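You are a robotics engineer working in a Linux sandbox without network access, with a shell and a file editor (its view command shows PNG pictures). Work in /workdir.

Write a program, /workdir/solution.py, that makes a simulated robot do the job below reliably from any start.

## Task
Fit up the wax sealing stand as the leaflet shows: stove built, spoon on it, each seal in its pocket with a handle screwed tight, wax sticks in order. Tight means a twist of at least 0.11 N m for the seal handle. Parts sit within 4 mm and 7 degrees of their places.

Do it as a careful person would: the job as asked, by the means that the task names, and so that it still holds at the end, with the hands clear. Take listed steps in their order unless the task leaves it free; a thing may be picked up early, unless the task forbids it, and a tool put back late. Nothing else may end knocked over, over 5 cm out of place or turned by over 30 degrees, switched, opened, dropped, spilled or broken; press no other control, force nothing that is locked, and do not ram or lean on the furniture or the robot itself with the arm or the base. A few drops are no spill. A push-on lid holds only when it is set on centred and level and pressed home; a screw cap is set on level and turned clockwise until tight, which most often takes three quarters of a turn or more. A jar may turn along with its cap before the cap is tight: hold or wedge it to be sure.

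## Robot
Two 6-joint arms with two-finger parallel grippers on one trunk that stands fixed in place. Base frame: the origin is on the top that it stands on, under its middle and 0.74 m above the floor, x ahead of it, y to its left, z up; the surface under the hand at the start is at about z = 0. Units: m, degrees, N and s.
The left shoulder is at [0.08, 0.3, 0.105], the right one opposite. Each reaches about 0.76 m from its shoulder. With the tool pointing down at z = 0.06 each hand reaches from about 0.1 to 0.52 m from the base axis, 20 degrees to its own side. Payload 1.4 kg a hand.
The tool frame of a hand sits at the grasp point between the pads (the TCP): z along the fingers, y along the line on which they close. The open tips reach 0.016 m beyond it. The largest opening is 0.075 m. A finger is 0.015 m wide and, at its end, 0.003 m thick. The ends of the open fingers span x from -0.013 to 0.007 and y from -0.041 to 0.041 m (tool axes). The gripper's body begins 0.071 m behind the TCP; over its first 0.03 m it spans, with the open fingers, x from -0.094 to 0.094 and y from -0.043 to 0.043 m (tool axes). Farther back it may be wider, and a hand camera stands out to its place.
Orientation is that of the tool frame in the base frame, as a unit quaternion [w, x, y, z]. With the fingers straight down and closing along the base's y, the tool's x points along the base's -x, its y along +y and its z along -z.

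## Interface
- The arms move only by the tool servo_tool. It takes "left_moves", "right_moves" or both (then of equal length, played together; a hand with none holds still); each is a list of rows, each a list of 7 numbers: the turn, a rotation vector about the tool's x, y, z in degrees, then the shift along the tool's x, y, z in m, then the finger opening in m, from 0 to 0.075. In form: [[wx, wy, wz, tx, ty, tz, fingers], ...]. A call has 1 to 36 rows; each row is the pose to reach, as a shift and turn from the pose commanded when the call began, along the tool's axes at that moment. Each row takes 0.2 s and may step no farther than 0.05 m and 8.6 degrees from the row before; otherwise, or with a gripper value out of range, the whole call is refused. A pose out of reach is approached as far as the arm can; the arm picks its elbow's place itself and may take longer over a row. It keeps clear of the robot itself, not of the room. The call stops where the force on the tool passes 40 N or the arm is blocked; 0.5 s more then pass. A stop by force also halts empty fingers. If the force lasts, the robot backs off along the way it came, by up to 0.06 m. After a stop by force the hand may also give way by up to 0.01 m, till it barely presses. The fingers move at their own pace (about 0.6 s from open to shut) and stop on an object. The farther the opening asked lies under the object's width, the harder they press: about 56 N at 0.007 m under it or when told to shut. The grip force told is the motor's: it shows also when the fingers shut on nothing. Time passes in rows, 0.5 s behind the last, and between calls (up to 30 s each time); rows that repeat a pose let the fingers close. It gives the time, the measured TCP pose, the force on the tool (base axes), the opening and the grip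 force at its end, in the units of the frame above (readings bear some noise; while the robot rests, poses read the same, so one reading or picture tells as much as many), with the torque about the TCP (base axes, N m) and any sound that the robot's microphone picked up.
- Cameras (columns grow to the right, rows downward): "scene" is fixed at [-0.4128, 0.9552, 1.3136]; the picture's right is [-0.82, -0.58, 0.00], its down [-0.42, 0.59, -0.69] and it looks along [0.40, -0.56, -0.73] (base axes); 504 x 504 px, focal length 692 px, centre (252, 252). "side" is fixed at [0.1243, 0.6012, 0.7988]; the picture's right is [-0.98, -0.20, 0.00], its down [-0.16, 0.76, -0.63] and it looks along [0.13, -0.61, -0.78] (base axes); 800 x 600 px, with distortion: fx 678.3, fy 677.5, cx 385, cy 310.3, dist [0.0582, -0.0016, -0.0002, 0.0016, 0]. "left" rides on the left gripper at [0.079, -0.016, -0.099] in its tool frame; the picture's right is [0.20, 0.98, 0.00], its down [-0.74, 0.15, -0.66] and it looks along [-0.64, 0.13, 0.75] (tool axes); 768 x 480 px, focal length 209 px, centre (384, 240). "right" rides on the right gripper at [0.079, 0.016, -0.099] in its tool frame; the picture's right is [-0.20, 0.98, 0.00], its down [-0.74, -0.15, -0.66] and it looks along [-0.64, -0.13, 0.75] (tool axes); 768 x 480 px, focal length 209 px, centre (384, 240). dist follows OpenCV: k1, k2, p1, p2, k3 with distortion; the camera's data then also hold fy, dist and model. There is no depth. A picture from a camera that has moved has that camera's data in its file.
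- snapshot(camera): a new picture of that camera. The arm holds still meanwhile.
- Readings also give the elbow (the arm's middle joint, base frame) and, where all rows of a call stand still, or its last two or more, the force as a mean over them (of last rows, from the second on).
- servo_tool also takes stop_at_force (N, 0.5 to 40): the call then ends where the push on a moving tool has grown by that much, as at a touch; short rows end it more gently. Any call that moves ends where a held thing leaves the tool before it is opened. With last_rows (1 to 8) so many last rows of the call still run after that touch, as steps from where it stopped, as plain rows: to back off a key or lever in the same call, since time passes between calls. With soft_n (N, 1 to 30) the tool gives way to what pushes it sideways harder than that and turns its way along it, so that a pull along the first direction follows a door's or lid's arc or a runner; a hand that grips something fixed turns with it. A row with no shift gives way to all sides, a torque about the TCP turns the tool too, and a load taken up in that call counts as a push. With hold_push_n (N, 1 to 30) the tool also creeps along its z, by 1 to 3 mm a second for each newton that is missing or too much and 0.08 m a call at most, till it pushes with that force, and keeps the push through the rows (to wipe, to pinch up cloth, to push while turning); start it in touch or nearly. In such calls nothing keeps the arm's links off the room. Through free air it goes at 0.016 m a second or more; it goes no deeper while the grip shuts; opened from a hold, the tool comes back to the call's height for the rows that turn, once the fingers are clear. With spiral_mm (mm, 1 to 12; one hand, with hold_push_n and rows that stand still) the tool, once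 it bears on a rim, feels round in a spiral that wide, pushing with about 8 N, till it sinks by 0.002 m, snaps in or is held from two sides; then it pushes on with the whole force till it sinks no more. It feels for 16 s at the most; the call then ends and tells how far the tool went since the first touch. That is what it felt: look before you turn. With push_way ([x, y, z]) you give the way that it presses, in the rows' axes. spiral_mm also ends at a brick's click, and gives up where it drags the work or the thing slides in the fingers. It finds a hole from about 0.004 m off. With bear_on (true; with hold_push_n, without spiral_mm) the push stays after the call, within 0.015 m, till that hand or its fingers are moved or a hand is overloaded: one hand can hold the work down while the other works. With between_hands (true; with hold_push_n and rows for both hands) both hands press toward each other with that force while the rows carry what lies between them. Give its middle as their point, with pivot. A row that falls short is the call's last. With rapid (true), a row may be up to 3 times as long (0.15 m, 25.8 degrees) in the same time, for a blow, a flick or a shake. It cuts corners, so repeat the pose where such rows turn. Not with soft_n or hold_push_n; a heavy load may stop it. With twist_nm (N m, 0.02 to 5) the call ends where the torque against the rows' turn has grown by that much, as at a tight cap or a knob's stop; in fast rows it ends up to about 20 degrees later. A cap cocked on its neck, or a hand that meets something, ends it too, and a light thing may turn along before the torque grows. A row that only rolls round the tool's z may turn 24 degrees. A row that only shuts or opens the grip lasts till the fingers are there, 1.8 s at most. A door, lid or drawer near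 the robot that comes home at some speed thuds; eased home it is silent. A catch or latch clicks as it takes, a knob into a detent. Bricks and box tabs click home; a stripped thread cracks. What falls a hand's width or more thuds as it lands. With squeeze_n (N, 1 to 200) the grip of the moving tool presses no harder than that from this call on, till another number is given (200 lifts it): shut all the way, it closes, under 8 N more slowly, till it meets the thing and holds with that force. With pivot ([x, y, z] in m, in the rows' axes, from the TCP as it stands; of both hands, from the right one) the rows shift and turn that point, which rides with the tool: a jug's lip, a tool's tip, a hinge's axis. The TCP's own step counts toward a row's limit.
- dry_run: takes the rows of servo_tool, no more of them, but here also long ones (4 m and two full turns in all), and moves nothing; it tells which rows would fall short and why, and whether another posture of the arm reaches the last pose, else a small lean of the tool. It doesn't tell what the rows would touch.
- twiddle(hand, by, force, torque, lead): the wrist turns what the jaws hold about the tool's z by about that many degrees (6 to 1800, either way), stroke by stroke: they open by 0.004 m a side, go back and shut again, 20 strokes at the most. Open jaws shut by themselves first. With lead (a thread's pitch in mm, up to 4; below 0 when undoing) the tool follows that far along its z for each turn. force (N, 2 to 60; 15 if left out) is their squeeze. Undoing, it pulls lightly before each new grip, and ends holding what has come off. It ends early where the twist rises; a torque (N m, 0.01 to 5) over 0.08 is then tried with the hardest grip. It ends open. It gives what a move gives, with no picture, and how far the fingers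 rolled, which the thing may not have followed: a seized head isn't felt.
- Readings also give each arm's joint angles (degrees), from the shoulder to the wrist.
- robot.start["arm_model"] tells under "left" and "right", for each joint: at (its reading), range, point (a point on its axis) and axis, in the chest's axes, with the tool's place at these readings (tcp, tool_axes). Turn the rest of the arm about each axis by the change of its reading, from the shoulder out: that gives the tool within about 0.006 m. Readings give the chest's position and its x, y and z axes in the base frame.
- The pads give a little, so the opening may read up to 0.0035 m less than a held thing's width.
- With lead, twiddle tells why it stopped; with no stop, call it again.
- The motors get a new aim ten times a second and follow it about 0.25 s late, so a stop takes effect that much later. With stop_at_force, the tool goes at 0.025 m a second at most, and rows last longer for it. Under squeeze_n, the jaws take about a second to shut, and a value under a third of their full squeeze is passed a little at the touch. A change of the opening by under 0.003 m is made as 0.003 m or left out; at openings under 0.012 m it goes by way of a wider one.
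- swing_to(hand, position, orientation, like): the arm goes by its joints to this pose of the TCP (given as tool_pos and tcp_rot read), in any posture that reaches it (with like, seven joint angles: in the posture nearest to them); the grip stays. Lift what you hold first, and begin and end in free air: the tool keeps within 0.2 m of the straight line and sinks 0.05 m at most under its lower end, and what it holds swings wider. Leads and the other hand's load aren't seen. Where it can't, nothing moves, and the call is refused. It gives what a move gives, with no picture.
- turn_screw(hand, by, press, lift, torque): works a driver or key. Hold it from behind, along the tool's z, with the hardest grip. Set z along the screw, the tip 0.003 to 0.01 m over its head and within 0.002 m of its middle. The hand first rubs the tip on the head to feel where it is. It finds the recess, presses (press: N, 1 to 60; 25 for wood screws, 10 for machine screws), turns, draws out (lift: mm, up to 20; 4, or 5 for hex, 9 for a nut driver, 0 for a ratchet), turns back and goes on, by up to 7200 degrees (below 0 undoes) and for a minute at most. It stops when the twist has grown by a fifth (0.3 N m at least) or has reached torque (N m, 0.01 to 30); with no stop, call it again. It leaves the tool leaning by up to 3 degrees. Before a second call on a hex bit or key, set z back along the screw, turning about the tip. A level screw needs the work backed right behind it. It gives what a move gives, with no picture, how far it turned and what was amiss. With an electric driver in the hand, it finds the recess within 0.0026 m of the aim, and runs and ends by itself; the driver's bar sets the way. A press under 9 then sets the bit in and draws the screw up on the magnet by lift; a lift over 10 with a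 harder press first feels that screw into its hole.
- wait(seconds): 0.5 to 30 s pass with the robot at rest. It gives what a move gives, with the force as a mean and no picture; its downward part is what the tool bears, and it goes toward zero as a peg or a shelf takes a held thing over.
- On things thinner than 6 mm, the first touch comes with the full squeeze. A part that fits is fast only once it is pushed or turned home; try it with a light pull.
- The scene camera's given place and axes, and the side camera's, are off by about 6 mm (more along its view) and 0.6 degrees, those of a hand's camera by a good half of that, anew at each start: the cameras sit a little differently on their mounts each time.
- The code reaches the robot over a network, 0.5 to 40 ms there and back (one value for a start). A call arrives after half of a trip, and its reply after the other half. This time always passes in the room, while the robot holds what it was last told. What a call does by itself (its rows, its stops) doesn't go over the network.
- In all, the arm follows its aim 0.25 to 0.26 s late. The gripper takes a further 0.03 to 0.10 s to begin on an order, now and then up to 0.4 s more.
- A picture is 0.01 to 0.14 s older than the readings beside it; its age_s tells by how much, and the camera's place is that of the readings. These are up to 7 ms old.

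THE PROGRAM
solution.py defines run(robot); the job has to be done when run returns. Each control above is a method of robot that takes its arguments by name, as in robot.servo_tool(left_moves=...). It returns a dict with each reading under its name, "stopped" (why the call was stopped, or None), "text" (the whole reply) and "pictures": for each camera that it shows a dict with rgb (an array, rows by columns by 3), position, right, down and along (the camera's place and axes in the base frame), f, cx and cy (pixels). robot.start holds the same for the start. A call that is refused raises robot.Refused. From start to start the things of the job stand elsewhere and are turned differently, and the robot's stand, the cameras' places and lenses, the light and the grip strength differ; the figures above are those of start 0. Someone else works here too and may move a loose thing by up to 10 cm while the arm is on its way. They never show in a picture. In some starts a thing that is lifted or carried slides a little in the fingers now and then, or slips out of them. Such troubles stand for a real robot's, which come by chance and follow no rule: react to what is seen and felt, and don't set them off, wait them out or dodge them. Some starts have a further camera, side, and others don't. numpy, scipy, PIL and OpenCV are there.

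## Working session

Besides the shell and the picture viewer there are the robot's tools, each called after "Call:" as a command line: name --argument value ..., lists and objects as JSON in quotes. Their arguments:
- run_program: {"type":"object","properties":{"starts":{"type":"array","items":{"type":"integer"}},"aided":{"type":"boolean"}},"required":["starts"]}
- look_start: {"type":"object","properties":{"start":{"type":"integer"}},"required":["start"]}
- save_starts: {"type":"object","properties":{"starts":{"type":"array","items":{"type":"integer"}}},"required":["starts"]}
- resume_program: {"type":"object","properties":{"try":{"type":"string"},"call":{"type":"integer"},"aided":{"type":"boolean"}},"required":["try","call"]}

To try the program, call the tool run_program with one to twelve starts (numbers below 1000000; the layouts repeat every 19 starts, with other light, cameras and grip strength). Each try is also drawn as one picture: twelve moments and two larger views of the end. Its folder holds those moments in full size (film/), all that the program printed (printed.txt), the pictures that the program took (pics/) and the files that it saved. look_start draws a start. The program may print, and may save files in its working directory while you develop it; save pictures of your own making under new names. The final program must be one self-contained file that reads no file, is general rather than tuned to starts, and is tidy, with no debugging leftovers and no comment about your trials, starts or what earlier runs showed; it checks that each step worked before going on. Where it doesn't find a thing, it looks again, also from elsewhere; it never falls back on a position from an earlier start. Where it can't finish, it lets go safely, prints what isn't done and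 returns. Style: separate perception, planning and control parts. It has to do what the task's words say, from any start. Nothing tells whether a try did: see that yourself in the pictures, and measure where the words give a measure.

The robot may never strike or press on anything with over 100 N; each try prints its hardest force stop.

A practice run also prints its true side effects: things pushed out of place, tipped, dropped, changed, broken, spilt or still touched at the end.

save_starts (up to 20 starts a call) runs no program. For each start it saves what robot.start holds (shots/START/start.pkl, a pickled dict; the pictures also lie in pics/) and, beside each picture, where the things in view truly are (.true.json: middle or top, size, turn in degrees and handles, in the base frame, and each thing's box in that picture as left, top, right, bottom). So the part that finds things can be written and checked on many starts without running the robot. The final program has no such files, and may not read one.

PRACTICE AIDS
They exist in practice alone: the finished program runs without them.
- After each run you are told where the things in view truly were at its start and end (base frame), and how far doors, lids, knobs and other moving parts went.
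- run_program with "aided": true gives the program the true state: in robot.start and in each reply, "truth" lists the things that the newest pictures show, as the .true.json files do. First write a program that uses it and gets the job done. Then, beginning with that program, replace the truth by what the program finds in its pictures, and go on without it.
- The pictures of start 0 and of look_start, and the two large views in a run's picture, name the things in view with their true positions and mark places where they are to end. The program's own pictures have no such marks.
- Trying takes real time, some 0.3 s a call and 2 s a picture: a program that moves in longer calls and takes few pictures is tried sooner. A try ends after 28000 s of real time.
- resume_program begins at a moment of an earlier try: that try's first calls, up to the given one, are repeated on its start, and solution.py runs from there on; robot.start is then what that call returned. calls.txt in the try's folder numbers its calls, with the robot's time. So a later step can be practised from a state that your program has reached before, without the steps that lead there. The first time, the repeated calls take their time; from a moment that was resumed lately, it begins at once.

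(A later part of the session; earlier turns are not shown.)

```bash
cd /workdir; cat src/00_head.py src/01_dev.py src/05_solid.py src/10_things.py
```

```text
"""Fit up the wax sealing stand as its leaflet shows.

All poses are 4x4 matrices in the cell frame: the origin lies on the table under the middle of the stand, x points
away from the robot, z up. Every hand-camera picture is located in that frame from the stand's edges and the board's
grid, which also calibrates the arms.

Parts of this file: geometry, the things of the job, perception, planning, control, the job's steps.
"""
import itertools
import re
from dataclasses import dataclass
from functools import cached_property

import cv2
import numpy as np
from scipy.linalg import block_diag
from scipy.spatial.transform import Rotation

# ======================================================================================================== geometry

X, Y, Z = np.eye(3)
rad, deg = np.radians, np.degrees


def unit(v):
    return v / (np.linalg.norm(v, axis=-1, keepdims=True) + 1e-12)


def wrap(angle, period=2 * np.pi):
    return (angle + period / 2) % period - period / 2


def rot(vector):
    """Rotation matrices of one or many rotation vectors."""
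    vector = np.asarray(vector, float)
    if vector.ndim == 1:
        return cv2.Rodrigues(vector)[0]
    angle, cross = np.linalg.norm(vector, axis=-1)[..., None, None], np.cross(np.eye(3), unit(vector)[..., None, :])
    return np.eye(3) + np.sin(angle) * cross + (1 - np.cos(angle)) * cross @ cross


def spin(axis, angle):
    return rot(np.multiply.outer(angle, axis))


def rotvec(matrix):
    return Rotation.from_matrix(matrix).as_rotvec()


def frame(position=(0, 0, 0), rotation=np.eye(3)):
    position, rotation = np.asarray(position, float), np.asarray(rotation, float)
    pose = np.zeros(np.broadcast_shapes(position.shape[:-1], rotation.shape[:-2]) + (4, 4))
    pose[..., :3, :3], pose[..., :3, 3], pose[..., 3, 3] = rotation, position, 1
    return pose


def level_frame(x, y, yaw):
    return frame((x, y, 0), spin(Z, yaw))


def inv(pose):
    return np.linalg.inv(pose)


def carry(pose, points):
    """Points given in a frame, seen from outside it."""
    origin = pose[..., None, :3, 3] if np.ndim(points) > 1 else pose[..., :3, 3]
    return np.asarray(points) @ np.swapaxes(pose[..., :3, :3], -1, -2) + origin


def shifted(pose, offset):
    return frame(pose[..., :3, 3] + offset, pose[..., :3, :3])


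def turned(pose, vector, about):
    return frame(about, rot(vector)) @ frame(-np.asarray(about)) @ pose


def nudged(pose, step):
    """The pose shifted by step[:3] and turned about its own origin by step[3:], both in outer axes."""
    return frame(pose[..., :3, 3] + step[:3], rot(step[3:]) @ pose[..., :3, :3])


def gap(pose, origin):
    """The step that nudges origin to pose."""
    return np.r_[pose[:3, 3] - origin[:3, 3], rotvec(pose[:3, :3] @ origin[:3, :3].T)]


def tool_pose(position, yaw=0.0, pitch=0.0, lean=0.0):
    """Fingers down; pitch swings them outward along the yaw direction, lean swings them sideways."""
    return frame(position, spin(Z, yaw) @ spin(X, lean) @ spin(Y, -np.asarray(pitch)) @ np.diag([-1.0, 1, -1]))


def heading(vector):
    return np.arctan2(vector[..., 1], vector[..., 0])


def angle_between(a, b):
    return np.arccos(np.clip(np.sum(unit(a) * unit(b), axis=-1), -1, 1))


def off_line(points, start, end):
    """How far points are from the line between two ends."""
    way = end - start
    shares = np.sum((points - start) * way, -1, keepdims=True) / np.sum(way * way, -1, keepdims=True)
    return np.linalg.norm(points - start - shares.clip(0, 1) * way, axis=-1)


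def ring(a, b=None, count=24, start=0.0):
    """Corners of a polygon on an ellipse, anticlockwise."""
    t = start + np.arange(count) * 2 * np.pi / count
    return np.c_[a * np.cos(t), (b or a) * np.sin(t)]


def rectangle(a, b=None):
    return np.array([[1, 1], [-1, 1], [-1, -1], [1, -1]]) * [a, b or a]


def at_height(corners, z):
    return np.c_[corners, np.full(len(corners), z)]


def along_edges(corners, step, closed=True, margin=0.0):
    """Points on a polyline's edges, about a step apart, and the directions there."""
    corners = np.asarray(corners, float)
    points, directions = [], []
    for a, b in zip(corners, np.roll(corners, -1, 0) if closed else corners[1:]):
        direction = unit(b - a)
        a, b = a + margin * direction, b - margin * direction
        count = max(1, round(np.linalg.norm(b - a) / step))
        points.append(a + np.outer((np.arange(count) + 0.5) / count, b - a))
        directions.append(np.tile(direction, (count, 1)))
    return np.vstack(points), np.vstack(directions)


def log(*a):
    with open('my.txt','a') as f: print(*a,file=f)
def fmt(g): return ' '.join('%.1f'%v for v in g[:3]*1e3)+' | '+' '.join('%.1f'%v for v in deg(g[3:]))
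def true_at(part,scene): return TRUE(part,scene)
np.set_printoptions(suppress=True,precision=1,linewidth=200)
class Solid:
    """A stack of rings with equal corner counts, bottom to top; each pair of rings spans a convex piece."""

    def __init__(self, rings, marks=()):
        """Marks are further outlines on the top (+1) or bottom (-1) face, as (corners, face)."""
        self.rings = np.array(rings, float)
        low, high = self.rings[:-1], self.rings[1:]
        sides = unit(np.cross(np.roll(high, -1, 1) - low, high - np.roll(low, -1, 1)))
        top = unit(np.cross(high[-1], np.roll(high[-1], -1, 0)).sum(0))
        normals = np.concatenate([sides, np.broadcast_to([top, -top], (len(sides), 2, 3))], 1)
        anchors = np.concatenate([low, high[:, :1], low[:, :1]], 1)
        self.planes = np.concatenate([normals, np.sum(normals * anchors, -1, keepdims=True)], -1)
        faces = np.concatenate([np.broadcast_to(-top, sides[:1].shape), sides, np.broadcast_to(top, sides[:1].shape)])
        edges = [(self.rings, np.roll(self.rings, -1, 1), faces[:-1], faces[1:]), (low, high, np.roll(sides, 1, 1), sides)]
        edges += [(corners, np.roll(corners, -1, 0), np.tile(face * top, (len(corners), 1)), 0 * corners)
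                  for corners, face in marks]
        self.edges = np.concatenate([np.stack(group, -2).reshape(-1, 4, 3) for group in edges])

    def crosses(self, points, eye):
        """Whether the lines from points to an eye pass through this solid."""
        heights = points @ self.planes[..., :3].reshape(-1, 3).T - self.planes[..., 3].ravel() + 3e-4
        rates = (eye - points) @ self.planes[..., :3].reshape(-1, 3).T
        shares = (-heights / np.where(rates == 0, 1e-12, rates)).reshape(len(points), *self.planes.shape[:2])
        leaving = rates.reshape(shares.shape) >= 0
        first, last = np.where(leaving, 0, shares).max(-1), np.where(leaving, shares, 1).min(-1)
        return (np.maximum(first, 0) < np.minimum(last, 1)).any(-1)

    def distance(self, points):
        """How far points are from this solid, at least; negative inside."""
        heights = points @ self.planes[..., :3].reshape(-1, 3).T - self.planes[..., 3].ravel()
        return heights.reshape(len(points), *self.planes.shape[:2]).max(-1).min(-1)


def prism(corners, bottom, top, marks=()):
    return Solid([at_height(corners, bottom), at_height(corners, top)], marks)


def lathe(profile, marks=(), count=20, pose=np.eye(4)):
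    """A solid of revolution from pairs of height and radius."""
    return Solid([carry(pose, at_height(ring(radius, count=count), z)) for z, radius in profile], marks)


class Shape:
    """Solids that move as one, with points sampled on their edges."""

    def __init__(self, *solids):
        self.solids = solids
        self.corners = np.vstack([solid.rings.reshape(-1, 3) for solid in solids])
        starts, ends, left, right = np.concatenate([solid.edges for solid in solids]).swapaxes(0, 1)
        lengths = np.linalg.norm(ends - starts, axis=1)
        counts = np.ceil(lengths / 0.003).astype(int)
        edge = np.repeat(np.arange(len(counts)), counts)
        shares = np.concatenate([(np.arange(count) + 0.5) / count for count in counts])
        self.points = starts[edge] + (ends - starts)[edge] * shares[:, None]
        self.directions, self.left, self.right = unit(ends - starts)[edge], left[edge], right[edge]
        self.sharp = np.sum(self.left * self.right, 1) < 0.65

    def crosses(self, points, eye):
        return np.any([solid.crosses(points, eye) for solid in self.solids], 0)

    def distance(self, points):
        return np.min([solid.distance(points) for solid in self.solids], 0)

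    def outline(self, eye):
        """The edge points that show from an eye, and the edges' directions."""
        sights = eye - self.points
        left, right = np.sum(self.left * sights, 1) > 0, np.sum(self.right * sights, 1) > 0
        shown = (left != right) | (left & right & self.sharp)
        shown &= np.abs(np.sum(unit(sights) * self.directions, 1)) < 0.93
        shown[shown] = ~self.crosses(self.points[shown], eye)
        return self.points[shown], self.directions[shown]


# =========================================================================================== the things of the job

STAND_AHEAD = np.array([0.38, 0.0])  # in the robot's frame: where the search for the stand begins
BOARD_TOP, STAND_TOP, RACK_TOP = 0.009, 0.039, 0.025
BOARD = rectangle(0.165, 0.38) + [-0.06, 0]
TABLE = rectangle(0.32, 0.53) + [-0.06, 0]  # as much of it as matters
STAND = rectangle(0.068, 0.14)
GRID = 0.02
STOVE = np.array([0.025, 0.04])
TRIPOD = ring(0.0265, count=3, start=rad(-90))
STICK_HOLES = {'red': np.array([-0.044, 0.112]), 'green': np.array([-0.044, 0.072]), 'blue': np.array([-0.044, 0.032])}
POCKETS = {'square': np.array([0.036, -0.04]), 'hexagon': np.array([0.036, -0.106]), 'oval': np.array([-0.032, -0.073])}
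SEAL_FACES = {'square': rectangle(0.011), 'hexagon': ring(0.0145, count=6, start=rad(30)), 'oval': ring(0.01, 0.0165, 20)}
OPENINGS = ([ring(0.0195) + STOVE] + [1.03 * SEAL_FACES[name] + POCKETS[name] for name in POCKETS]
            + [ring(0.0042, count=8) + STOVE + hole for hole in TRIPOD]
            + [rectangle(0.0058) + hole for hole in STICK_HOLES.values()])
RACK_XS, LEG_RACK_Y, STICK_RACK_Y = (-0.03, 0.015, 0.06), 0.2, 0.265
LYING = frame(rotation=spin(Y, np.pi / 2))

STAND_SHAPE = Shape(prism(STAND, BOARD_TOP, STAND_TOP),
                    prism(ring(0.003, count=8) + [0.025, 0.12], STAND_TOP, 0.077),
                    prism(rectangle(0.011, 0.003) + [0.025, 0.12], 0.077, 0.083),
                    *[prism(rectangle(0.002, 0.003) + [x, 0.12], 0.083, 0.093) for x in (0.016, 0.034)])
FITTINGS_SHAPE = Shape(prism(rectangle(0.015, 0.008) + [-0.145, 0.1], 0, 0.015),
                       *[prism(rectangle(0.058, 0.013) + [0.015, y], 0, RACK_TOP) for y in (LEG_RACK_Y, STICK_RACK_Y)],
                       *[prism(ring(0.003, count=6) + [x, -0.27], 0, 0.016) for x in (-0.06, 0, 0.06)])
BOARD_SHAPE = Shape(prism(BOARD, 0, BOARD_TOP), *FITTINGS_SHAPE.solids)
BOARD_LABEL = rectangle(0.02, 0.06) + [-0.205, 0.305]
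LEAFLET_FOOT, LEAFLET_TOP, LEAFLET_BACK = np.array([0.12, 0, 0]), np.array([0.272, 0, 0.265]), 0.32
LEAFLET_WIDTH, LEAFLET_PLAY, LEAFLET_DRAWING = 0.42, 0.07, np.array([-0.172, -0.032])  # the dark view from above, in y
UNSEEN_SHAPE = Shape(prism(TABLE, 0, 0.036), prism(rectangle(0.058, 0.045) + [0.015, 0.233], 0, 0.1))
ROBOT_SHAPE = Shape(prism(ring(0.06, count=12), 0, 0.07), prism(ring(0.03, count=8), 0, 0.5),
                    *[prism(rectangle(0.045, 0.1) + [0.06, y], 0, 0.02) for y in (-0.3, 0.3)],
                    *[prism(ring(0.06, count=8) + [0.065, y], 0, 0.15) for y in (-0.3, 0.3)])


def leaflet_shape(width):
    rows = np.linspace(LEAFLET_FOOT, LEAFLET_TOP, 40)
    return Shape(Solid([at_height(rectangle((LEAFLET_BACK - x) / 2, width / 2) + [(LEAFLET_BACK + x) / 2, 0], z)
                        for x, _, z in rows]))


# Colours against the board's, as the logarithms of red over green, green, and blue over green: means and spreads.
COLOURS = {'board': ([0, 0, 0], [0.06, 0.35, 0.06]), 'white': ([0.24, 0.45, -0.21], [0.06, 0.3, 0.08]),
           'walnut': ([0.49, -0.66, -0.37], [0.08, 0.35, 0.1]), 'brass': ([0.5, -0.2, -0.93], [0.16, 0.5, 0.28]),
           'copper': ([0.78, -0.5, -0.59], [0.2, 0.6, 0.19]), 'beech': ([0.45, 0.1, -0.48], [0.08, 0.3, 0.1]),
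           'black': ([0.2, -0.75, -0.1], [0.06, 0.35, 0.06]), 'maroon': ([0.85, -0.75, -0.15], [0.18, 0.3, 0.09]),
           'red': ([1.34, -0.98, -0.14], [0.25, 0.35, 0.13]), 'green': ([-0.4, -0.51, -0.49], [0.26, 0.3, 0.12]),
           'blue': ([-0.15, -0.51, 0.43], [0.19, 0.3, 0.14])}
AKIN = [{'red', 'maroon'}, {'copper', 'beech'}, {'copper', 'brass'}]  # easily taken for each other
TINT = {name: number for number, name in enumerate([*COLOURS, 'rim', 'hidden'])}

FULL_OPENING = 0.075
# A fingertip's outline as the hand camera sees it, and the finger's hull: tool x, distance outward of the pad, tool z.
FINGER_OUTLINE = 1e-3 * np.array([[-22.6, -0.4, -6.9], [-3.5, -0.9, 13.9], [6.5, -0.5, 14.9], [7.5, 1.7, 14.2],
                                  [7.6, 6.4, -12.5], [7.7, 16.3, -36.5]])
FINGER_HULLS = [1e-3 * np.array([[-3.5, 0, 14.5], [7.5, 0, 14.8], [7.5, 1.8, 14.4], [7.6, 6.4, -12.5], [7.6, 0, -12.5],
                                 [-27, 0, -12.5]]),
                1e-3 * np.array([[7.6, 6.4, -12.5], [7.6, 0, -12.5], [-27, 0, -12.5], [8, 0, -66], [8, 30, -66],
                                 [-70, 0, -66], [-70, 30, -66]])]


def on_finger(points, side, opening):
    return np.c_[points[:, 0], side * (points[:, 1] + opening / 2), points[:, 2]]


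def finger_points(depths):
    """Points on a finger's pad and on its back, at depths along the tool's z."""
    knots = [-0.066, -0.0365, -0.0125, 0.015]
    points = []
    for z in depths:
        rear, thick = np.interp(z, knots, [-0.07, -0.047, -0.027, -0.0035]), np.interp(z, knots, [0.03, 0.0163, 0.0064, 0.002])
        points += [(x, w, z) for x in np.linspace(rear, 0.0076, int((0.0076 - rear) / 0.007) + 2) for w in (0, thick)]
    return np.array(points)


def block_points(low, high, step=0.02):
    axes = [np.linspace(a, b, int((b - a) / step) + 2) for a, b in zip(low, high)]
    points = np.array(list(itertools.product(*axes)))
    return points[((points == low) | (points == high)).any(1)]


FINGER = finger_points([0.015, 0.01, 0.004, -0.003, -0.0125, -0.023, -0.0365, -0.05])
HAND = np.vstack([block_points([-0.09, -0.052, -0.1], [0.008, 0.052, -0.068]),
                  block_points([-0.074, -0.03, -0.19], [-0.014, 0.03, -0.12], 0.035),
                  block_points([0.068, -0.03, -0.128], [0.105, 0.03, -0.088], 0.025)])
WRIST = block_points([-0.03, -0.03, -0.03], [0.08, 0.03, 0.1], 0.04)
# Balls (x, y, z, radius) that the robot keeps clear of its own body: the camera, the gripper's body, the fingers.
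HAND_BALLS = np.array([(0.088, 0, -0.107, 0.03)] + [(x, y, -0.08, 0.03) for x in (-0.085, -0.04, 0.005) for y in (-0.045, 0, 0.045)]
                      + [(x, side * y, z, 0.005) for side in (-1, 1)
                         for x, y, z in [(0.005, 0.04, 0.012), (0.008, 0.05, -0.03), (-0.03, 0.045, -0.02)]])


@dataclass
class Grasps:
    tools: np.ndarray  # tool poses in the part's frame
    widths: np.ndarray
    costs: np.ndarray

    def __add__(self, other):
        return Grasps(*(np.concatenate(pair) for pair in zip(vars(self).values(), vars(other).values())))

    def __getitem__(self, index):
        return Grasps(self.tools[index], self.widths[index], self.costs[index])


def pinches(places, width, reach, rise, pitches=range(-20, 41, 10), cost=0.0):
    """Grasps at places whose y is the closing line and whose z is up. The fingertips come down to reach under a place,
    and the pads bear up to rise over it."""
    pad = finger_points(np.linspace(0.015, -0.03, 46))[::2]
    tools = []
    for pitch in rad(pitches):
        points = carry(tool_pose((0, 0, 0), 0, pitch), pad)
        bearing = points[points[:, 2] <= points[:, 2].min() + reach + rise]
        tools.append(tool_pose((-bearing[:, 0].mean(), 0, -reach - points[:, 2].min()), 0, pitch))
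    tools = (np.reshape(places, (-1, 1, 4, 4)) @ np.array(tools)).reshape(-1, 4, 4)
    return Grasps(tools, np.full(len(tools), width), np.full(len(tools), cost))


def turns(count, start=0.0):
    return frame(rotation=spin(Z, start + np.arange(count) * 2 * np.pi / count))


def raised(z):
    return frame((0, 0, z))


def sideways(count, start=0.0):
    """Places on a part that lies on its side, either way round."""
    return turns(count, start)[:, None] @ inv(LYING) @ turns(2)


@dataclass(eq=False)
class Kind:
    """A kind of part. Its frame lies at the middle of its foot, as it stands in the finished stand."""
    name: str
    shape: Shape
    symmetry: np.ndarray  # turns that leave it looking the same
    grasps: Grasps
    rests: np.ndarray     # its poses on level ground, the usual one first
    spots: np.ndarray     # points in it, each with the tint that shows there
    squeeze: float = 40
    rack: float = None    # the y of the rack in which it is stored
    roller: np.ndarray = None  # a point on the axis along its x about which it can roll between the pads

    @cached_property
    def middle(self):
        return carry(self.symmetry, (self.shape.corners.min(0) + self.shape.corners.max(0)) / 2).mean(0)

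    @cached_property
    def reach(self):
        """How far it stands out from each axis through its middle."""
        return np.linalg.norm(np.cross((self.shape.corners - self.middle)[:, None], np.eye(3)), axis=2).max(0)

    @property
    def stores(self):
        return frame(np.reshape([(x, self.rack, BOARD_TOP) for x in RACK_XS if self.rack], (-1, 3)))

    @cached_property
    def ups(self):
        """The directions in the part that point up when it rests on level ground or stands in its rack."""
        return (np.concatenate([self.rests, self.stores[:1]])[:, None] @ self.symmetry)[..., 2, :3].reshape(-1, 3)

    def lean(self, poses):
        """How far poses are tilted out of a level rest."""
        return np.arccos(np.clip((poses[..., 2, :3] @ self.ups.T).max(-1), -1, 1))


def resting(shape, *tilts):
    """Poses on the ground z = 0 with the middle over the origin, for turns given as rotation vectors in degrees."""
    middle, rotations = (shape.corners.min(0) + shape.corners.max(0)) / 2, rot(rad(tilts))
    return np.array([frame(np.r_[-(turn @ middle)[:2], -(shape.corners @ turn[2]).min()], turn) for turn in rotations])


def spots(**groups):
    return np.vstack([np.c_[points, np.full(len(points), TINT[colour])] for colour, points in groups.items()])


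def hoops(*profile, count=4):
    """Points on rings, given as pairs of height and radius."""
    return np.vstack([at_height(ring(radius, count=count, start=k), z) for k, (z, radius) in enumerate(profile)])


def tea_light():
    shape = Shape(lathe([(0, 0.019), (0.0148, 0.019)], count=28))
    return Kind('tea light', shape, turns(24), pinches(raised(0.0115) @ turns(24), 0.038, 0.004, 0.004),
                resting(shape, (0, 0, 0)), spots(white=hoops((0.0145, 0.0155), (0.0145, 0.008), count=7),
                                                 rim=hoops((0.0148, 0.0187), count=16)), 15)


def stove_leg():
    shape = Shape(lathe([(0, 0.004), (0.061, 0.004)], count=12),
                  lathe([(0.061, 0.0023), (0.065, 0.002), (0.069, 0.0005)], count=8))
    grasps = (pinches(raised(0.05) @ turns(24), 0.008, 0.01, 0.01, range(0, 41, 10))
              + pinches(raised(0.048) @ sideways(24), 0.008, 0.0032, 0.002, range(-40, 1, 10), 0.5))
    return Kind('stove leg', shape, turns(24), grasps, resting(shape, (0, 90, 0)),
                spots(brass=np.outer(np.linspace(0.003, 0.06, 16), Z)), 40, LEG_RACK_Y)


def stove_plate():
    corners = np.vstack([corner + 0.0077 * ring(1, count=12, start=heading(corner) - rad(60))[:5] for corner in TRIPOD])
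    holes = [ring(0.0132)] + [ring(0.0027, count=8) + corner for corner in TRIPOD]
    shape = Shape(prism(corners, 0, 0.008, [(at_height(hole, 0.008), 1) for hole in holes]))
    across = turns(3)[:, None] @ frame((0, -0.0066, 0.004)) @ turns(2)
    return Kind('stove plate', shape, turns(3), pinches(across, 0.055, 0.0032, 0.004, range(-10, 31, 10)),
                resting(shape, (0, 0, 0), (180, 0, 0)), spots(black=at_height(along_edges(0.88 * corners, 0.009)[0], 0.006)))


def seal(name, count, width, start, tip_over):
    shape = Shape(prism(SEAL_FACES[name], 0, 0.018), lathe([(0.018, 0.003), (0.027, 0.003)], count=10))
    grasps = (pinches(raised(0.014) @ turns(count, start), width, 0.004, 0.004)
              + pinches(raised(0.023) @ turns(24), 0.006, 0.004, 0.004, range(-10, 31, 10), 0.6))
    return Kind(f'{name} seal', shape, turns(count), grasps, resting(shape, (0, 0, 0), tip_over),
                spots(brass=np.vstack([at_height(along_edges(0.8 * SEAL_FACES[name], 0.009)[0][::1 + 2 * (count == 2)], z)
                                       for z in (0.003, 0.016)] + [[0.021 * Z, 0.025 * Z]])))


def seal_handle():
    profile = [(14, 7), (18, 6.3), (26, 6.9), (36, 8.9), (46, 11.7), (55, 12.9), (62, 11.9), (67.5, 9), (70.7, 4)]
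    shape = Shape(lathe([(0, 0.008), (0.014, 0.008)], [(at_height(ring(0.004, count=10), 0), -1)], 16),
                  lathe(1e-3 * np.array(profile), count=16))
    grasps = (pinches(raised(0.055) @ turns(24), 0.026, 0.008, 0.004, range(0, 41, 10))
              + pinches(raised(0.055) @ sideways(24), 0.026, 0.008, 0.004, range(-40, 41, 10)))
    return Kind('seal handle', shape, turns(24), grasps, resting(shape, (0, 84, 0)),
                spots(brass=hoops((0.003, 0.005), (0.01, 0.005)),
                      maroon=hoops((0.02, 0.004), (0.032, 0.006), (0.044, 0.009), (0.055, 0.01), (0.066, 0.006))))


def melting_spoon():
    shape = Shape(lathe([(0, 0.004), (0.006, 0.0086), (0.012, 0.0107)]),
                  lathe([(0.012, 0.017), (0.0135, 0.017)], [(at_height(ring(0.0114), 0.0135), 1)]),
                  prism(rectangle(0.015, 0.0025) + [0.03, 0], 0.012, 0.0135),
                  lathe([(0.045, 0.0048), (0.048, 0.006), (0.098, 0.006), (0.102, 0.0036)], count=12,
                        pose=raised(0.0117) @ LYING))
    along = frame([(x, 0, 0.0117) for x in (0.056, 0.064)])[:, None, None]
    rolls = frame(rotation=spin(X, rad(np.arange(-40, 41, 10))))[:, None]
    return Kind('melting spoon', shape, turns(1), pinches(along @ rolls @ turns(2), 0.012, 0.005, 0.002),
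                resting(shape, (0, 3.4, 0)),
                spots(copper=np.vstack([hoops((0.013, 0.014), count=10), [(x, 0, 0.013) for x in (0.022, 0.03, 0.038)]]),
                      beech=carry(raised(0.0117) @ LYING, hoops(*[(z, 0.003) for z in np.linspace(0.049, 0.098, 7)], count=2))),
                roller=0.0117 * Z)


def wax_stick(colour):
    shape = Shape(prism(rectangle(0.0053), 0, 0.09))
    grasps = (pinches(raised(0.076) @ turns(4), 0.011, 0.01, 0.01, range(0, 41, 10))
              + pinches(raised(0.07) @ sideways(4), 0.011, 0.0045, 0.003, range(-40, 1, 10), 0.5))
    return Kind(f'{colour} wax stick', shape, turns(4), grasps, resting(shape, (0, 90, 0)),
                spots(**{colour: np.vstack([at_height(rectangle(0.004), z) for z in np.linspace(0.02, 0.087, 5)])}), 25, STICK_RACK_Y)


TEA_LIGHT, LEG, PLATE, HANDLE, SPOON = tea_light(), stove_leg(), stove_plate(), seal_handle(), melting_spoon()
SEALS = {'square': seal('square', 4, 0.022, 0, (0, 90, 0)), 'hexagon': seal('hexagon', 6, 0.025, rad(30), (0, 90, 0)),
         'oval': seal('oval', 2, 0.02, rad(90), (0, 90, 0))}
STICKS = {colour: wax_stick(colour) for colour in STICK_HOLES}


class Trouble(Exception):
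    """A step did not go as planned."""


class Refusal(Trouble):
    """A move was not begun."""


@dataclass(eq=False)
class Part:
    kind: Kind
    pose: np.ndarray = None  # in the cell; None while it is held or lost
    seated: bool = False     # then its pose is in the stand's frame


@dataclass(eq=False)
class Seat:
    """A part's place in the stand's frame, and the way into it."""
    pose: np.ndarray
    depth: float       # how far the part sinks from the first touch on
    tilt: float = 0.0  # the lean at which its leading edge is slid home; negative where it goes over a stud
    leads: tuple = tuple(range(0, 360, 30))  # the directions in which it can be slid, in degrees


def sunk(place, depth, tilt, *leads):
    return Seat(frame((*place, STAND_TOP - depth)), depth, rad(tilt), *leads)


DIAGONALS = (45, 135, 225, 315)
LIGHT_SEAT = sunk(STOVE, 0.006, 5)
LEG_SEATS = [sunk(STOVE + hole, 0.0195, 10) for hole in TRIPOD]
PLATE_SEAT = Seat(frame((*STOVE, 0.0808)), 0.008)
SEAL_SEATS = {name: sunk(POCKETS[name], 0.0078, 8, leads)
              for name, leads in [('square', DIAGONALS), ('hexagon', range(30, 360, 60)), ('oval', (90, 270))]}
HANDLE_TIGHT, THREAD, PITCH = 0.018, 0.004, 0.001  # over the seal's foot; the length to be screwed down; per turn
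SPOON_SEAT = Seat(frame((*STOVE, 0.0775), spin(Z, np.pi / 2)), 0.012)
STICK_SEATS = {colour: sunk(hole, 0.02, 8, DIAGONALS) for colour, hole in STICK_HOLES.items()}
```

```bash
cd /workdir; cat src/20_picture.py src/30_fit.py src/35_scene.py
```

```text
# ====================================================================================================== perception

class Picture:
    """A hand camera's picture, with the camera's pose in the cell and in the tool."""

    def __init__(self, data, mount, opening):
        self.rgb = cv2.GaussianBlur(data['rgb'].astype(np.float32), (0, 0), 0.6)
        self.focal, self.centre = data['f'], np.array([data['cx'], data['cy']]) - 0.5
        self.size = np.array(self.rgb.shape[1::-1])
        self.mount, self.opening, self.pose = mount, opening, None
        self.blueness = (self.rgb[..., 2] - self.rgb[..., 0]) / (self.rgb.mean(2) + 10)
        self.brightness = np.log(self.rgb[..., 0] + self.rgb[..., 1] + 16)
        self.hand = np.zeros(self.rgb.shape[:2], np.uint8)
        for side, hull in itertools.product((-1, 1), FINGER_HULLS):
            self.fill(self.hand, self.project(on_finger(hull, side, opening), mount))
        body = np.array(list(itertools.product((-0.08, 0.0), (-0.06, 0.06), (-0.064, -0.1))))
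        self.fill(self.hand, self.project(body, mount))
        self.free = cv2.erode(1 - self.hand, np.ones((9, 9)))

    @staticmethod
    def fill(mask, pixels):
        corners = np.clip(pixels * 16, -1e6, 1e6).round().astype(np.int32)
        cv2.fillConvexPoly(mask, cv2.convexHull(corners), 1, shift=4)

    def project(self, points, pose=None):
        pose = self.pose if pose is None else pose
        local = (points - pose[..., None, :3, 3]) @ pose[..., :3, :3]
        return self.focal * local[..., :2] / np.maximum(local[..., 2:], 1e-3) + self.centre

    def silhouette(self, bodies, pose=None):
        """The mask of the pixels that shapes at poses cover."""
        pose = self.pose if pose is None else pose
        mask = np.zeros_like(self.hand)
        for shape, place in bodies:
            for solid in shape.solids:
                corners = carry(place, solid.rings.reshape(-1, 3))
                if ((corners - pose[:3, 3]) @ pose[:3, 2]).max() > 0.01:
                    self.fill(mask, self.project(corners, pose))
        return mask

    def patch(self, corners):
        """The mask of the pixels that a flat convex outline covers."""
        points, mask = along_edges(corners, 0.002)[0], np.zeros_like(self.hand)
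        points = points[(points - self.pose[:3, 3]) @ self.pose[:3, 2] > 0.005]
        if len(points):
            self.fill(mask, self.project(points))
        return mask > 0

    @cached_property
    def tints(self):
        """Each pixel's colour class, and whether an edge runs there."""
        logs = np.log(self.rgb + 6)
        features = logs - logs[..., 1:2] * np.float32([1, 0, 1])
        board = self.patch(at_height(BOARD, BOARD_TOP)) & (self.blueness > 0.1) & (self.free > 0)
        features -= np.median(features[board] if board.any() else features[self.free > 0], 0)
        costs = [np.square((features - np.float32(mean)) / np.float32(spread)).sum(2) + np.float32(2 * np.log(spread).sum())
                 for mean, spread in COLOURS.values()]
        tints, edges = np.argmin(costs, 0), cv2.morphologyEx(self.brightness, cv2.MORPH_GRADIENT, np.ones((3, 3))) > 0.12
        return np.where(edges & (tints == TINT['white']), TINT['rim'], tints).astype(np.uint8), edges

    def sharpness(self, points):
        """How well the picture shows some points: most of them, near, and from above."""
        rays = points - self.pose[:3, 3]
        shown = self.within(self.free, self.project(points)) & ~STAND_SHAPE.solids[0].crosses(points, self.pose[:3, 3])
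        return shown.mean() ** 2 * np.sqrt(np.clip(-unit(rays)[:, 2], 0, 1)).mean() / np.linalg.norm(rays, axis=1).mean()

    def rays(self, pixels):
        return np.c_[(pixels - self.centre) / self.focal, np.ones(len(pixels))]

    def on_level(self, pixels, z):
        """Where the rays through pixels meet a level plane."""
        rays = self.rays(pixels) @ self.pose[:3, :3].T
        return self.pose[:3, 3] + rays * (z - self.pose[2, 3]) / np.minimum(rays[:, 2:], -1e-3)

    def within(self, mask, pixels):
        index = pixels.round().astype(int)
        inside = ((index > 4) & (index < self.size - 5)).all(1)
        inside[inside] = mask[index[inside, 1], index[inside, 0]] > 0
        return inside

    def shows(self, points, distance, poses=None):
        """Which points the camera sees from well above and within a distance, here or at each of other poses."""
        poses = self.pose if poses is None else poses
        eyes = np.broadcast_to(poses[..., None, :3, 3], poses.shape[:-2] + points.shape)
        rays, pixels = points - eyes, self.project(points, poses)
        shown = (np.linalg.norm(rays, axis=-1) < distance) & (unit(rays)[..., 2] < -0.68)
        shown[shown] = self.within(cv2.erode(self.free, np.ones((31, 31)), borderValue=0), pixels[shown])
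        if shown.any():
            shown[shown] = ~STAND_SHAPE.solids[0].crosses((eyes + rays)[shown], eyes[shown])
        return shown

    def edge_frames(self, points, directions, pose):
        """Pixels of edge points, the edges' directions in the picture, and pixels per metre along them."""
        pixels = self.project(points, pose)
        tangents = (self.project(points + 1e-4 * directions, pose) - pixels) / 1e-4
        return pixels, unit(tangents), np.linalg.norm(tangents, axis=1)

    def misfit(self, pose, points, seen, normals):
        """Pixel distances of points from their seen edges, and how a nudge of the camera changes them."""
        offsets = points - pose[:3, 3]
        local = offsets @ pose[:3, :3]
        plane = local[:, :2] / local[:, 2:]
        slope = np.c_[normals, -np.sum(normals * plane, 1)] * (self.focal / local[:, 2:]) @ pose[:3, :3].T
        return np.sum((self.focal * plane + self.centre - seen) * normals, 1), -np.c_[slope, np.cross(offsets, slope)]


def normals_of(tangents):
    return np.c_[tangents[:, 1], -tangents[:, 0]]


def profiles(image, pixels, tangents, across, along=(-0.8, 0.0, 0.8)):
    """The image's values across edges, averaged along them: edge x place x channel."""
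    along = np.broadcast_to(along, (len(pixels), np.shape(along)[-1]))
    places = (pixels[:, None, None] + tangents[:, None, None] * along[:, :, None, None]
              + normals_of(tangents)[:, None, None] * across[:, None]).astype(np.float32)
    values = cv2.remap(image, places.reshape(len(pixels), -1, 2), None, cv2.INTER_LINEAR, None, cv2.BORDER_REPLICATE)
    return values.reshape(places.shape[:3] + (-1,)).mean(1)


def peaks(places, strengths):
    """Place and height of each row's peak; the height is 0 where the row only rises toward an end."""
    k = np.clip(strengths.argmax(1), 1, strengths.shape[1] - 2)
    before, top, after = (strengths[np.arange(len(k)), k + i] for i in (-1, 0, 1))
    fraction = np.clip(0.5 * (before - after) / np.minimum(before - 2 * top + after, -1e-9), -1, 1)
    return places[k] + fraction * (places[1] - places[0]), np.where(top >= np.maximum(before, after), top, 0)


def find_steps(image, pixels, tangents, reach, relative=True):
    """The strongest colour step across each predicted edge: its pixel and its strength."""
    across = np.arange(-reach - 1, reach + 1.01, 0.5)
    values = profiles(image, pixels, tangents, across)
    steps = np.linalg.norm(values[:, 2:] - values[:, :-2], axis=2)
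    offsets, strengths = peaks(across[1:-1], steps / (values.mean((1, 2))[:, None] + 15) if relative else steps)
    return pixels + normals_of(tangents) * offsets[:, None], strengths


def find_lines(image, pixels, tangents, reach, lengths):
    """The brightest thin line across each predicted one: its pixel and its strength."""
    across = np.arange(-reach - 2.5, reach + 2.51, 0.5)
    values = profiles(image, pixels, tangents, across, np.outer(lengths, np.linspace(-0.5, 0.5, 11)))[..., 0]
    left, right = values[:, 4:-4] - values[:, :-8], values[:, 4:-4] - values[:, 8:]
    offsets, strengths = peaks(across[4:-4], 0.5 * np.minimum(left, right) + 0.25 * (left + right))
    return pixels + normals_of(tangents) * offsets[:, None], strengths


def robust_weights(errors, reach):
    scale = max(reach, 0.4)
    return 1 / (1 + (errors / scale) ** 2) ** (2 if scale < 1 else 1) / max(scale, 0.6) ** 2


def fit_mount(pictures, mount):
    """Where the camera truly sits in the tool, from the outlines of the open fingers."""
    outlines = [along_edges(on_finger(FINGER_OUTLINE, side, pictures[0].opening)[::side], 0.003, False, 0.0005)
                for side in (-1, 1)]
    points, directions = (np.vstack(column) for column in zip(*outlines))
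    mean = np.mean([picture.rgb for picture in pictures], 0)
    picture = pictures[0]

    def contrast(pose):
        pixels, tangents, _ = picture.edge_frames(points, directions, pose)
        values = profiles(mean, pixels, tangents, np.array([-2.5, 2.5]), [0.0])
        return np.minimum(np.linalg.norm(values[:, 0] - values[:, 1], axis=1), 30).sum()

    spread = np.linspace(-0.008, 0.008, 9)
    mount = max((shifted(mount, step) for step in itertools.product(spread, spread, 1.2 * spread)), key=contrast)
    for reach in (4, 3, 2, 2):
        pixels, tangents, _ = picture.edge_frames(points, directions, mount)
        seen, strengths = find_steps(mean, pixels, tangents, reach)
        for _ in range(3):
            errors, slopes = picture.misfit(mount, points, seen, normals_of(tangents))
            weighted = slopes[:, :3].T * (robust_weights(errors, reach / 4) * (strengths > 0.04))
            mount = shifted(mount, -np.linalg.solve(weighted @ slopes[:, :3] + 1e4 * np.eye(3), weighted @ errors))
    return mount


class Landmarks:
    """The edges of the stand and the board and the board's grid lines, by which pictures are located.
    The stand is loose on the board, so its x, y and turn are estimated along with each picture."""

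    OPENING, RIM, BORDER, LINE = range(4)

    def __init__(self):
        groups = [(along_edges(at_height(corners, STAND_TOP), 0.004), self.OPENING) for corners in OPENINGS]
        groups.append((along_edges(at_height(STAND, STAND_TOP), 0.008, margin=0.01), self.RIM))
        groups.append((along_edges(at_height(BOARD, BOARD_TOP), 0.012), self.BORDER))
        xs, ys = np.arange(-0.21, 0.1, GRID), np.arange(-0.36, 0.37, GRID)
        lines = [[(x, ys[0]), (x, ys[-1])] for x in xs] + [[(xs[0], y), (xs[-1], y)] for y in ys]
        groups += [(along_edges(at_height(line, BOARD_TOP), GRID, False), self.LINE) for line in lines]
        self.points, self.directions = (np.vstack([group[0][i] for group in groups]) for i in (0, 1))
        self.kinds = np.concatenate([np.full(len(group[0][0]), group[1]) for group in groups])
        self.stand, self.stand_doubt = np.zeros(3), np.zeros((3, 3))

    def doubt_stand(self, shift):
        self.stand_doubt = self.stand_doubt + np.diag([shift, shift, shift / 0.1]) ** 2

    def placed(self, stand):
        return np.where(self.kinds[:, None] <= self.RIM, carry(level_frame(*stand), self.points), self.points)

    def match(self, picture, pose, stand, reach, bare, mat):
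        """Which landmarks are in view, the pixels where they are seen, their normals, and whether they were found."""
        points, kinds = self.placed(stand), self.kinds
        pixels, tangents, scale = picture.edge_frames(points, self.directions, pose)
        rays = points - pose[:3, 3]
        distance = np.linalg.norm(rays, axis=1)
        crossing = pose[:3, 3] + rays * (STAND_TOP - pose[2, 3]) / np.minimum(rays[:, 2:], -1e-3)
        behind = (np.abs(carry(inv(level_frame(*stand)), [crossing, points])[..., :2]) < STAND[0]).all(2).any(0)
        across = np.cross(self.directions, Z)
        spacing = np.abs(np.sum((picture.project(points + GRID * across, pose) - pixels) * normals_of(tangents), 1))
        usable = (picture.within(bare, pixels) & (rays @ pose[:3, 2] > 0.02) & (distance < 0.4)
                  & (-rays[:, 2] > 0.2 * distance) & ~(behind & (kinds >= self.BORDER))
                  & ((kinds != self.RIM) | (np.sum(rays * across, 1) > 0))
                  & ((kinds != self.LINE) | (picture.within(mat, pixels) & (spacing > max(8, 2 * reach)))))
        seen, found = pixels.copy(), np.zeros(len(points), bool)
        chosen = usable & (kinds <= self.RIM)
        if chosen.any():
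            seen[chosen], strengths = find_steps(picture.rgb, pixels[chosen], tangents[chosen], reach)
            found[chosen] = strengths > 0.08
        chosen = usable & (kinds == self.BORDER)
        if chosen.any():
            seen[chosen], strengths = find_steps(picture.blueness, pixels[chosen], tangents[chosen], reach, False)
            found[chosen] = strengths > 0.04
        chosen = usable & (kinds == self.LINE)
        if chosen.any():
            seen[chosen], strengths = find_lines(picture.brightness, pixels[chosen], tangents[chosen], reach,
                                                 0.75 * GRID * scale[chosen])
            found[chosen] = (strengths > 0.006) & (strengths < 0.2)
        return usable, seen[usable], normals_of(tangents[usable]), found[usable]

    def locate(self, picture, guess, covariance, bodies):
        """The step from the guess to the camera's pose and the information on it; None if too few landmarks agree."""
        bare = picture.free & cv2.erode(1 - picture.silhouette(bodies, guess), np.ones((7, 7)))
        mat = cv2.erode((picture.blueness > 0.12).astype(np.uint8), np.ones((7, 7)))
        self.doubt_stand(0.0001)
        covariance = block_diag(covariance, self.stand_doubt)
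        stiffness, draws = np.linalg.inv(covariance), np.random.default_rng(0)
        vague = np.diag(covariance) @ np.repeat([1, 0.04, 0.5, 0], [3, 3, 2, 1]) > 0.004 ** 2
        results = []
        for attempt in range(12 if vague else 1):
            step = draws.multivariate_normal(np.zeros(9), covariance) * (attempt > 0)
            for reach in (8, 6, 4, 3, 3) if vague else (5, 3, 2):
                usable, seen, normals, found = self.match(picture, nudged(guess, step[:6]), self.stand + step[6:],
                                                          reach, bare, mat)
                for scale in (reach / 2, reach / 4, reach / 6):
                    points, kinds = self.placed(self.stand + step[6:])[usable], self.kinds[usable]
                    errors, slopes = picture.misfit(nudged(guess, step[:6]), points, seen, normals)
                    by_stand = -np.c_[slopes[:, :2], np.cross(points, slopes[:, :3])[:, 2]]
                    slopes = np.c_[slopes, by_stand * (kinds[:, None] <= self.RIM)]
                    weighted = slopes.T * (robust_weights(errors, scale) * found / 4)
                    information = weighted @ slopes
                    step = step - np.linalg.solve(information + stiffness, weighted @ errors + stiffness @ step)
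            counts = np.bincount(kinds[found & (np.abs(errors) < 0.7)], minlength=4)
            results.append((counts @ [2, 2, 2, 1] - 2 * step @ stiffness @ step, step, information + stiffness, counts))
        _, step, information, picture.counts = max(results, key=lambda result: result[0])
        if picture.counts.sum() < 30:
            return None
        left = np.linalg.inv(information)
        self.stand, self.stand_doubt = self.stand + step[6:], left[6:, 6:]
        return step[:6], np.linalg.inv(left[:6, :6]) - stiffness[:6, :6]

    @staticmethod
    def search(picture, guess, spread):
        """A rough camera pose, from the patches of brown stand and blue board alone."""
        pixels = np.mgrid[0:picture.size[0]:9, 0:picture.size[1]:9].reshape(2, -1).T
        rays = picture.rays(pixels)
        keep = picture.within(picture.free, pixels) & (unit(rays) @ guess[2, :3] < -0.35)
        rays, blueness = rays[keep], picture.blueness[pixels[keep, 1], pixels[keep, 0]]
        blue, brown = blueness > 0.1, blueness < -0.3

        def agreement(step):
            pose = nudged(guess, step)
            directions = rays @ pose[:3, :3].T
            slopes = directions[:, :2] / directions[:, 2:]
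            top, foot = (pose[:2, 3] + slopes * (z - pose[2, 3]) for z in (STAND_TOP, BOARD_TOP))
            stand = (np.abs(top) < STAND[0]).all(1) | (np.abs(foot) < STAND[0]).all(1)
            board = ((foot < BOARD[0]) & (foot > BOARD[2])).all(1) & ~stand
            return (np.sum(board == blue) + np.sum(stand == brown)) / (2 * len(rays))

        draws, mean, covariance = np.random.default_rng(0), np.zeros(6), np.diag(np.square(spread))
        for _ in range(14):
            steps = draws.multivariate_normal(mean, covariance, 250)
            scores = np.array([agreement(step) - 0.001 * np.sum((step / spread) ** 2) for step in steps])
            elite = steps[np.argsort(-scores)[:30]]
            mean, covariance = elite.mean(0), 0.25 * covariance + np.cov(elite.T)
        return nudged(guess, mean), agreement(mean)


def doubt(shift, turn, axes=np.eye(3), lever=(0, 0, 0)):
    """A pose's covariance from spreads (m, degrees) along axes, turning about a point at lever from its origin."""
    turns = axes * rad(turn)
    root = np.block([[axes * shift, np.cross(lever, turns.T).T], [np.zeros((3, 3)), turns]])
    return root @ root.T


def match_edges(shape, pose, picture, camera, reach, screens):
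    """A shape's edge points in view, the pixels where they are seen, their normals and their strengths."""
    points, directions = shape.outline(carry(inv(pose), camera[:3, 3]))
    outer = carry(pose, points)
    pixels, tangents, _ = picture.edge_frames(outer, directions @ pose[:3, :3].T, camera)
    shown = picture.within(picture.free, pixels) & ((outer - camera[:3, 3]) @ camera[:3, 2] > 0.02)
    for screen, place in screens:
        if shown.any():
            shown[shown] = ~screen.crosses(carry(inv(place), outer[shown]), carry(inv(place), camera[:3, 3]))
    if not shown.any():
        return points[shown], pixels[shown], pixels[shown], np.zeros(0)
    seen, strengths = find_steps(picture.rgb, pixels[shown], tangents[shown], reach)
    return points[shown], seen, normals_of(tangents[shown]), strengths


@dataclass
class Fit:
    pose: np.ndarray
    covariance: np.ndarray
    count: int      # edge points in view
    support: float  # the share of them that the pictures bear out


def fit_shape(shape, guess, covariance, views, screens=(), reaches=(4, 3, 2, 1.5), start=None):
    """Fit a shape's edges to views, given as pictures with camera poses; screens are shapes that may hide it."""
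    stiffness, pose = np.linalg.inv(covariance), guess if start is None else start
    for reach in reaches:
        matches = [match_edges(shape, pose, picture, camera, reach, screens) for picture, camera in views]
        strengths = np.concatenate([match[3] for match in matches])
        for scale in (reach / 2, reach / 3, reach / 4):
            errors, slopes = zip(*[picture.misfit(camera, carry(pose, points), seen, normals)
                                   for (picture, camera), (points, seen, normals, _) in zip(views, matches)])
            errors, slopes = np.concatenate(errors), -np.vstack(slopes)[:, :3]
            levers = np.vstack([match[0] for match in matches]) @ pose[:3, :3].T
            slopes = np.c_[slopes, np.cross(levers, slopes)]
            weighted = slopes.T * (robust_weights(errors, scale) * np.clip(strengths / 0.15 - 0.3, 0, 1) / 6)
            information = weighted @ slopes + stiffness
            pose = nudged(pose, -np.linalg.solve(information, weighted @ errors + stiffness @ gap(pose, guess)))
    borne_out = np.clip(strengths / 0.1 - 0.4, 0, 1) * np.exp(-(errors / 0.9) ** 2)
    return Fit(pose, np.linalg.inv(information), len(errors), borne_out.sum() / (len(errors) + 3))


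def fit_in_hand(kind, pose, picture, screens):
    """A held part's pose in the tool, and whether it has slid or turned between the pads."""
    def attempt(slide, turn, **options):
        covariance = doubt([slide, 0.0003, slide], [0.5, turn, 0.5], lever=-pose[:3, 3])
        if kind.roller is not None:
            covariance += doubt([0] * 3, [2 * turn, 0, 0], pose[:3, :3], pose[:3, :3] @ kind.roller)
        if options:
            options['start'] = nudged(options['start'], draws.multivariate_normal(np.zeros(6), covariance / 2))
        return fit_shape(kind.shape, pose, covariance, [(picture, picture.mount)], screens, **options)

    screens = [(shape, picture.mount @ inv(picture.pose) @ place) for shape, place in screens]
    kept = best = attempt(0.0007, 1.5)
    draws = np.random.default_rng(0)
    for _ in range(30 * (kept.support < 0.7)):
        fit = attempt(0.004, 8, start=best.pose, reaches=(8, 5, 3, 2, 1.5))
        best = fit if fit.support > best.support and fit.count > 0.7 * kept.count else best
    return best if best.support > kept.support + 0.1 else kept


class Scene:
    """Where everything is believed to be."""

    def __init__(self):
        self.landmarks = Landmarks()
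        self.leaflet = leaflet_shape(LEAFLET_WIDTH + 2 * LEAFLET_PLAY), np.eye(4)
        self.robot = frame(np.r_[-STAND_AHEAD, 0])
        self.parts, self.unseen = [], [(UNSEEN_SHAPE, np.eye(4))]

    @property
    def stand(self):
        return level_frame(*self.landmarks.stand)

    def pose(self, part):
        return self.stand @ part.pose if part.seated else part.pose

    def loose(self, without=()):
        """The shapes and poses of the parts that lie or sit somewhere."""
        return [(part.kind.shape, self.pose(part)) for part in self.parts if part.pose is not None and part not in without]

    def bodies(self, without=()):
        return [(BOARD_SHAPE, np.eye(4)), (STAND_SHAPE, self.stand), (ROBOT_SHAPE, self.robot),
                self.leaflet] + self.unseen + self.loose(without)

    def ground(self, margin):
        """Points on the open ground, up to a margin around the board."""
        xs, ys = (np.arange(low - margin, high + margin + 1e-3, 0.04) for low, high in zip(BOARD[2], BOARD[0]))
        points = at_height(np.array(list(itertools.product(xs, ys))), BOARD_TOP + 0.005)
        covered = (points[:, 0] > LEAFLET_FOOT[0] - 0.02) & (np.abs(points[:, 1]) < LEAFLET_WIDTH / 2)
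        for shape, pose in (STAND_SHAPE, self.stand), (ROBOT_SHAPE, self.robot):
            covered |= shape.distance(carry(inv(pose), points)) < 0.01
        return points[~covered]

    def floor(self, points):
        """The height of the table, the board or the stand under points."""
        on_board = ((points[..., :2] < BOARD[0]) & (points[..., :2] > BOARD[2])).all(-1)
        on_stand = (np.abs(carry(inv(self.stand), points)[..., :2]) < STAND[0]).all(-1)
        return np.where(on_stand, STAND_TOP, BOARD_TOP * on_board)

    def dropped(self, kind, poses):
        """Poses raised or lowered till the part touches the floor."""
        corners = carry(poses, kind.shape.corners[::1 + len(kind.shape.corners) // 60])
        return shifted(poses, (self.floor(corners) - corners[..., 2]).max(-1)[..., None] * Z)

    def screens(self, pose, without=()):
        """What may hide something at a pose from the camera."""
        near = [body for body in self.loose(without) if np.linalg.norm(body[1][:3, 3] - pose[:3, 3]) < 0.13]
        return [(FITTINGS_SHAPE, np.eye(4)), (STAND_SHAPE, self.stand)] + near

    def fit(self, kind, pose, pictures, without=(), tries=0):
        """Fit a loose part to pictures: at rest on level ground, unless it fits clearly better when tilted.
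        A weak fit is tried again from shaken poses."""
        def attempt(guess, height, tilt):
            covariance = doubt([0.003, 0.003, height], [tilt, tilt, 6], lever=guess[:3, :3] @ kind.middle)
            return fit_shape(kind.shape, guess, covariance, views, screens)

        def levelled(guess):
            up = guess[:3, :3] @ kind.ups[np.argmax(kind.ups @ guess[2, :3])]
            return self.dropped(kind, turned(guess, unit(np.cross(up, Z)) * angle_between(up, Z), carry(guess, kind.middle)))

        views, screens = [(picture, picture.pose) for picture in pictures], self.screens(pose, without)
        best, draws = attempt(pose, 0.002, 6), np.random.default_rng(0)
        for k in range(tries):
            if best.support > 0.62 or best.support < 0.03 * (k - 3):
                break
            turn = best.pose[:3, :3] @ (draws.normal(size=3) * np.minimum(0.006 / kind.reach, rad(20)))
            guess = shifted(turned(best.pose, turn, carry(best.pose, kind.middle)), draws.normal(size=3) * [0.002, 0.002, 0.001])
            best = max(best, attempt(levelled(guess) if k % 3 == 0 else guess, 0.002, 6), key=lambda fit: fit.support)
        resting = attempt(levelled(best.pose), 0.0005, 0.7)
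        return resting if resting.support > best.support - 0.04 else best

    def track(self, part, pictures):
        fit = self.fit(part.kind, part.pose, pictures, [part])
        part.pose = fit.pose
        return fit

    def place_leaflet(self, pictures):
        """Find how far the leaflet stands to the side, by the dark drawing near its foot."""
        shifts = np.arange(-LEAFLET_PLAY, LEAFLET_PLAY, 0.002)
        ys = shifts[:, None, None] + LEAFLET_DRAWING[:, None] + np.outer([1, -1], [-0.006, 0.006])
        rows = LEAFLET_FOOT + np.outer(np.linspace(0.12, 0.24, 6), LEAFLET_TOP - LEAFLET_FOOT)
        points = (rows + np.multiply.outer(ys, Y)[..., None, :]).reshape(-1, 3)
        total, count = np.zeros((2, len(shifts), 2))
        for picture in pictures:
            pixels = picture.project(points)
            shown = picture.within(picture.free, pixels) & ~STAND_SHAPE.crosses(points, picture.pose[:3, 3])
            column, row = np.clip(pixels.round(), 0, picture.size - 1).astype(int).T
            values = np.where(shown, picture.brightness[row, column], np.nan).reshape(*ys.shape, -1)
            steps = values[:, :, 0] - values[:, :, 1]
            total, count = total + np.nansum(steps, -1), count + np.isfinite(steps).sum(-1)
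        contrast = (total / (count + 3)).min(1)
        log('leaflet', shifts[contrast.argmax()], contrast.max(), np.median(contrast))
        if contrast.max() > 0.4:
            self.leaflet = leaflet_shape(LEAFLET_WIDTH + 0.015), frame(shifts[contrast.argmax()] * Y)
```

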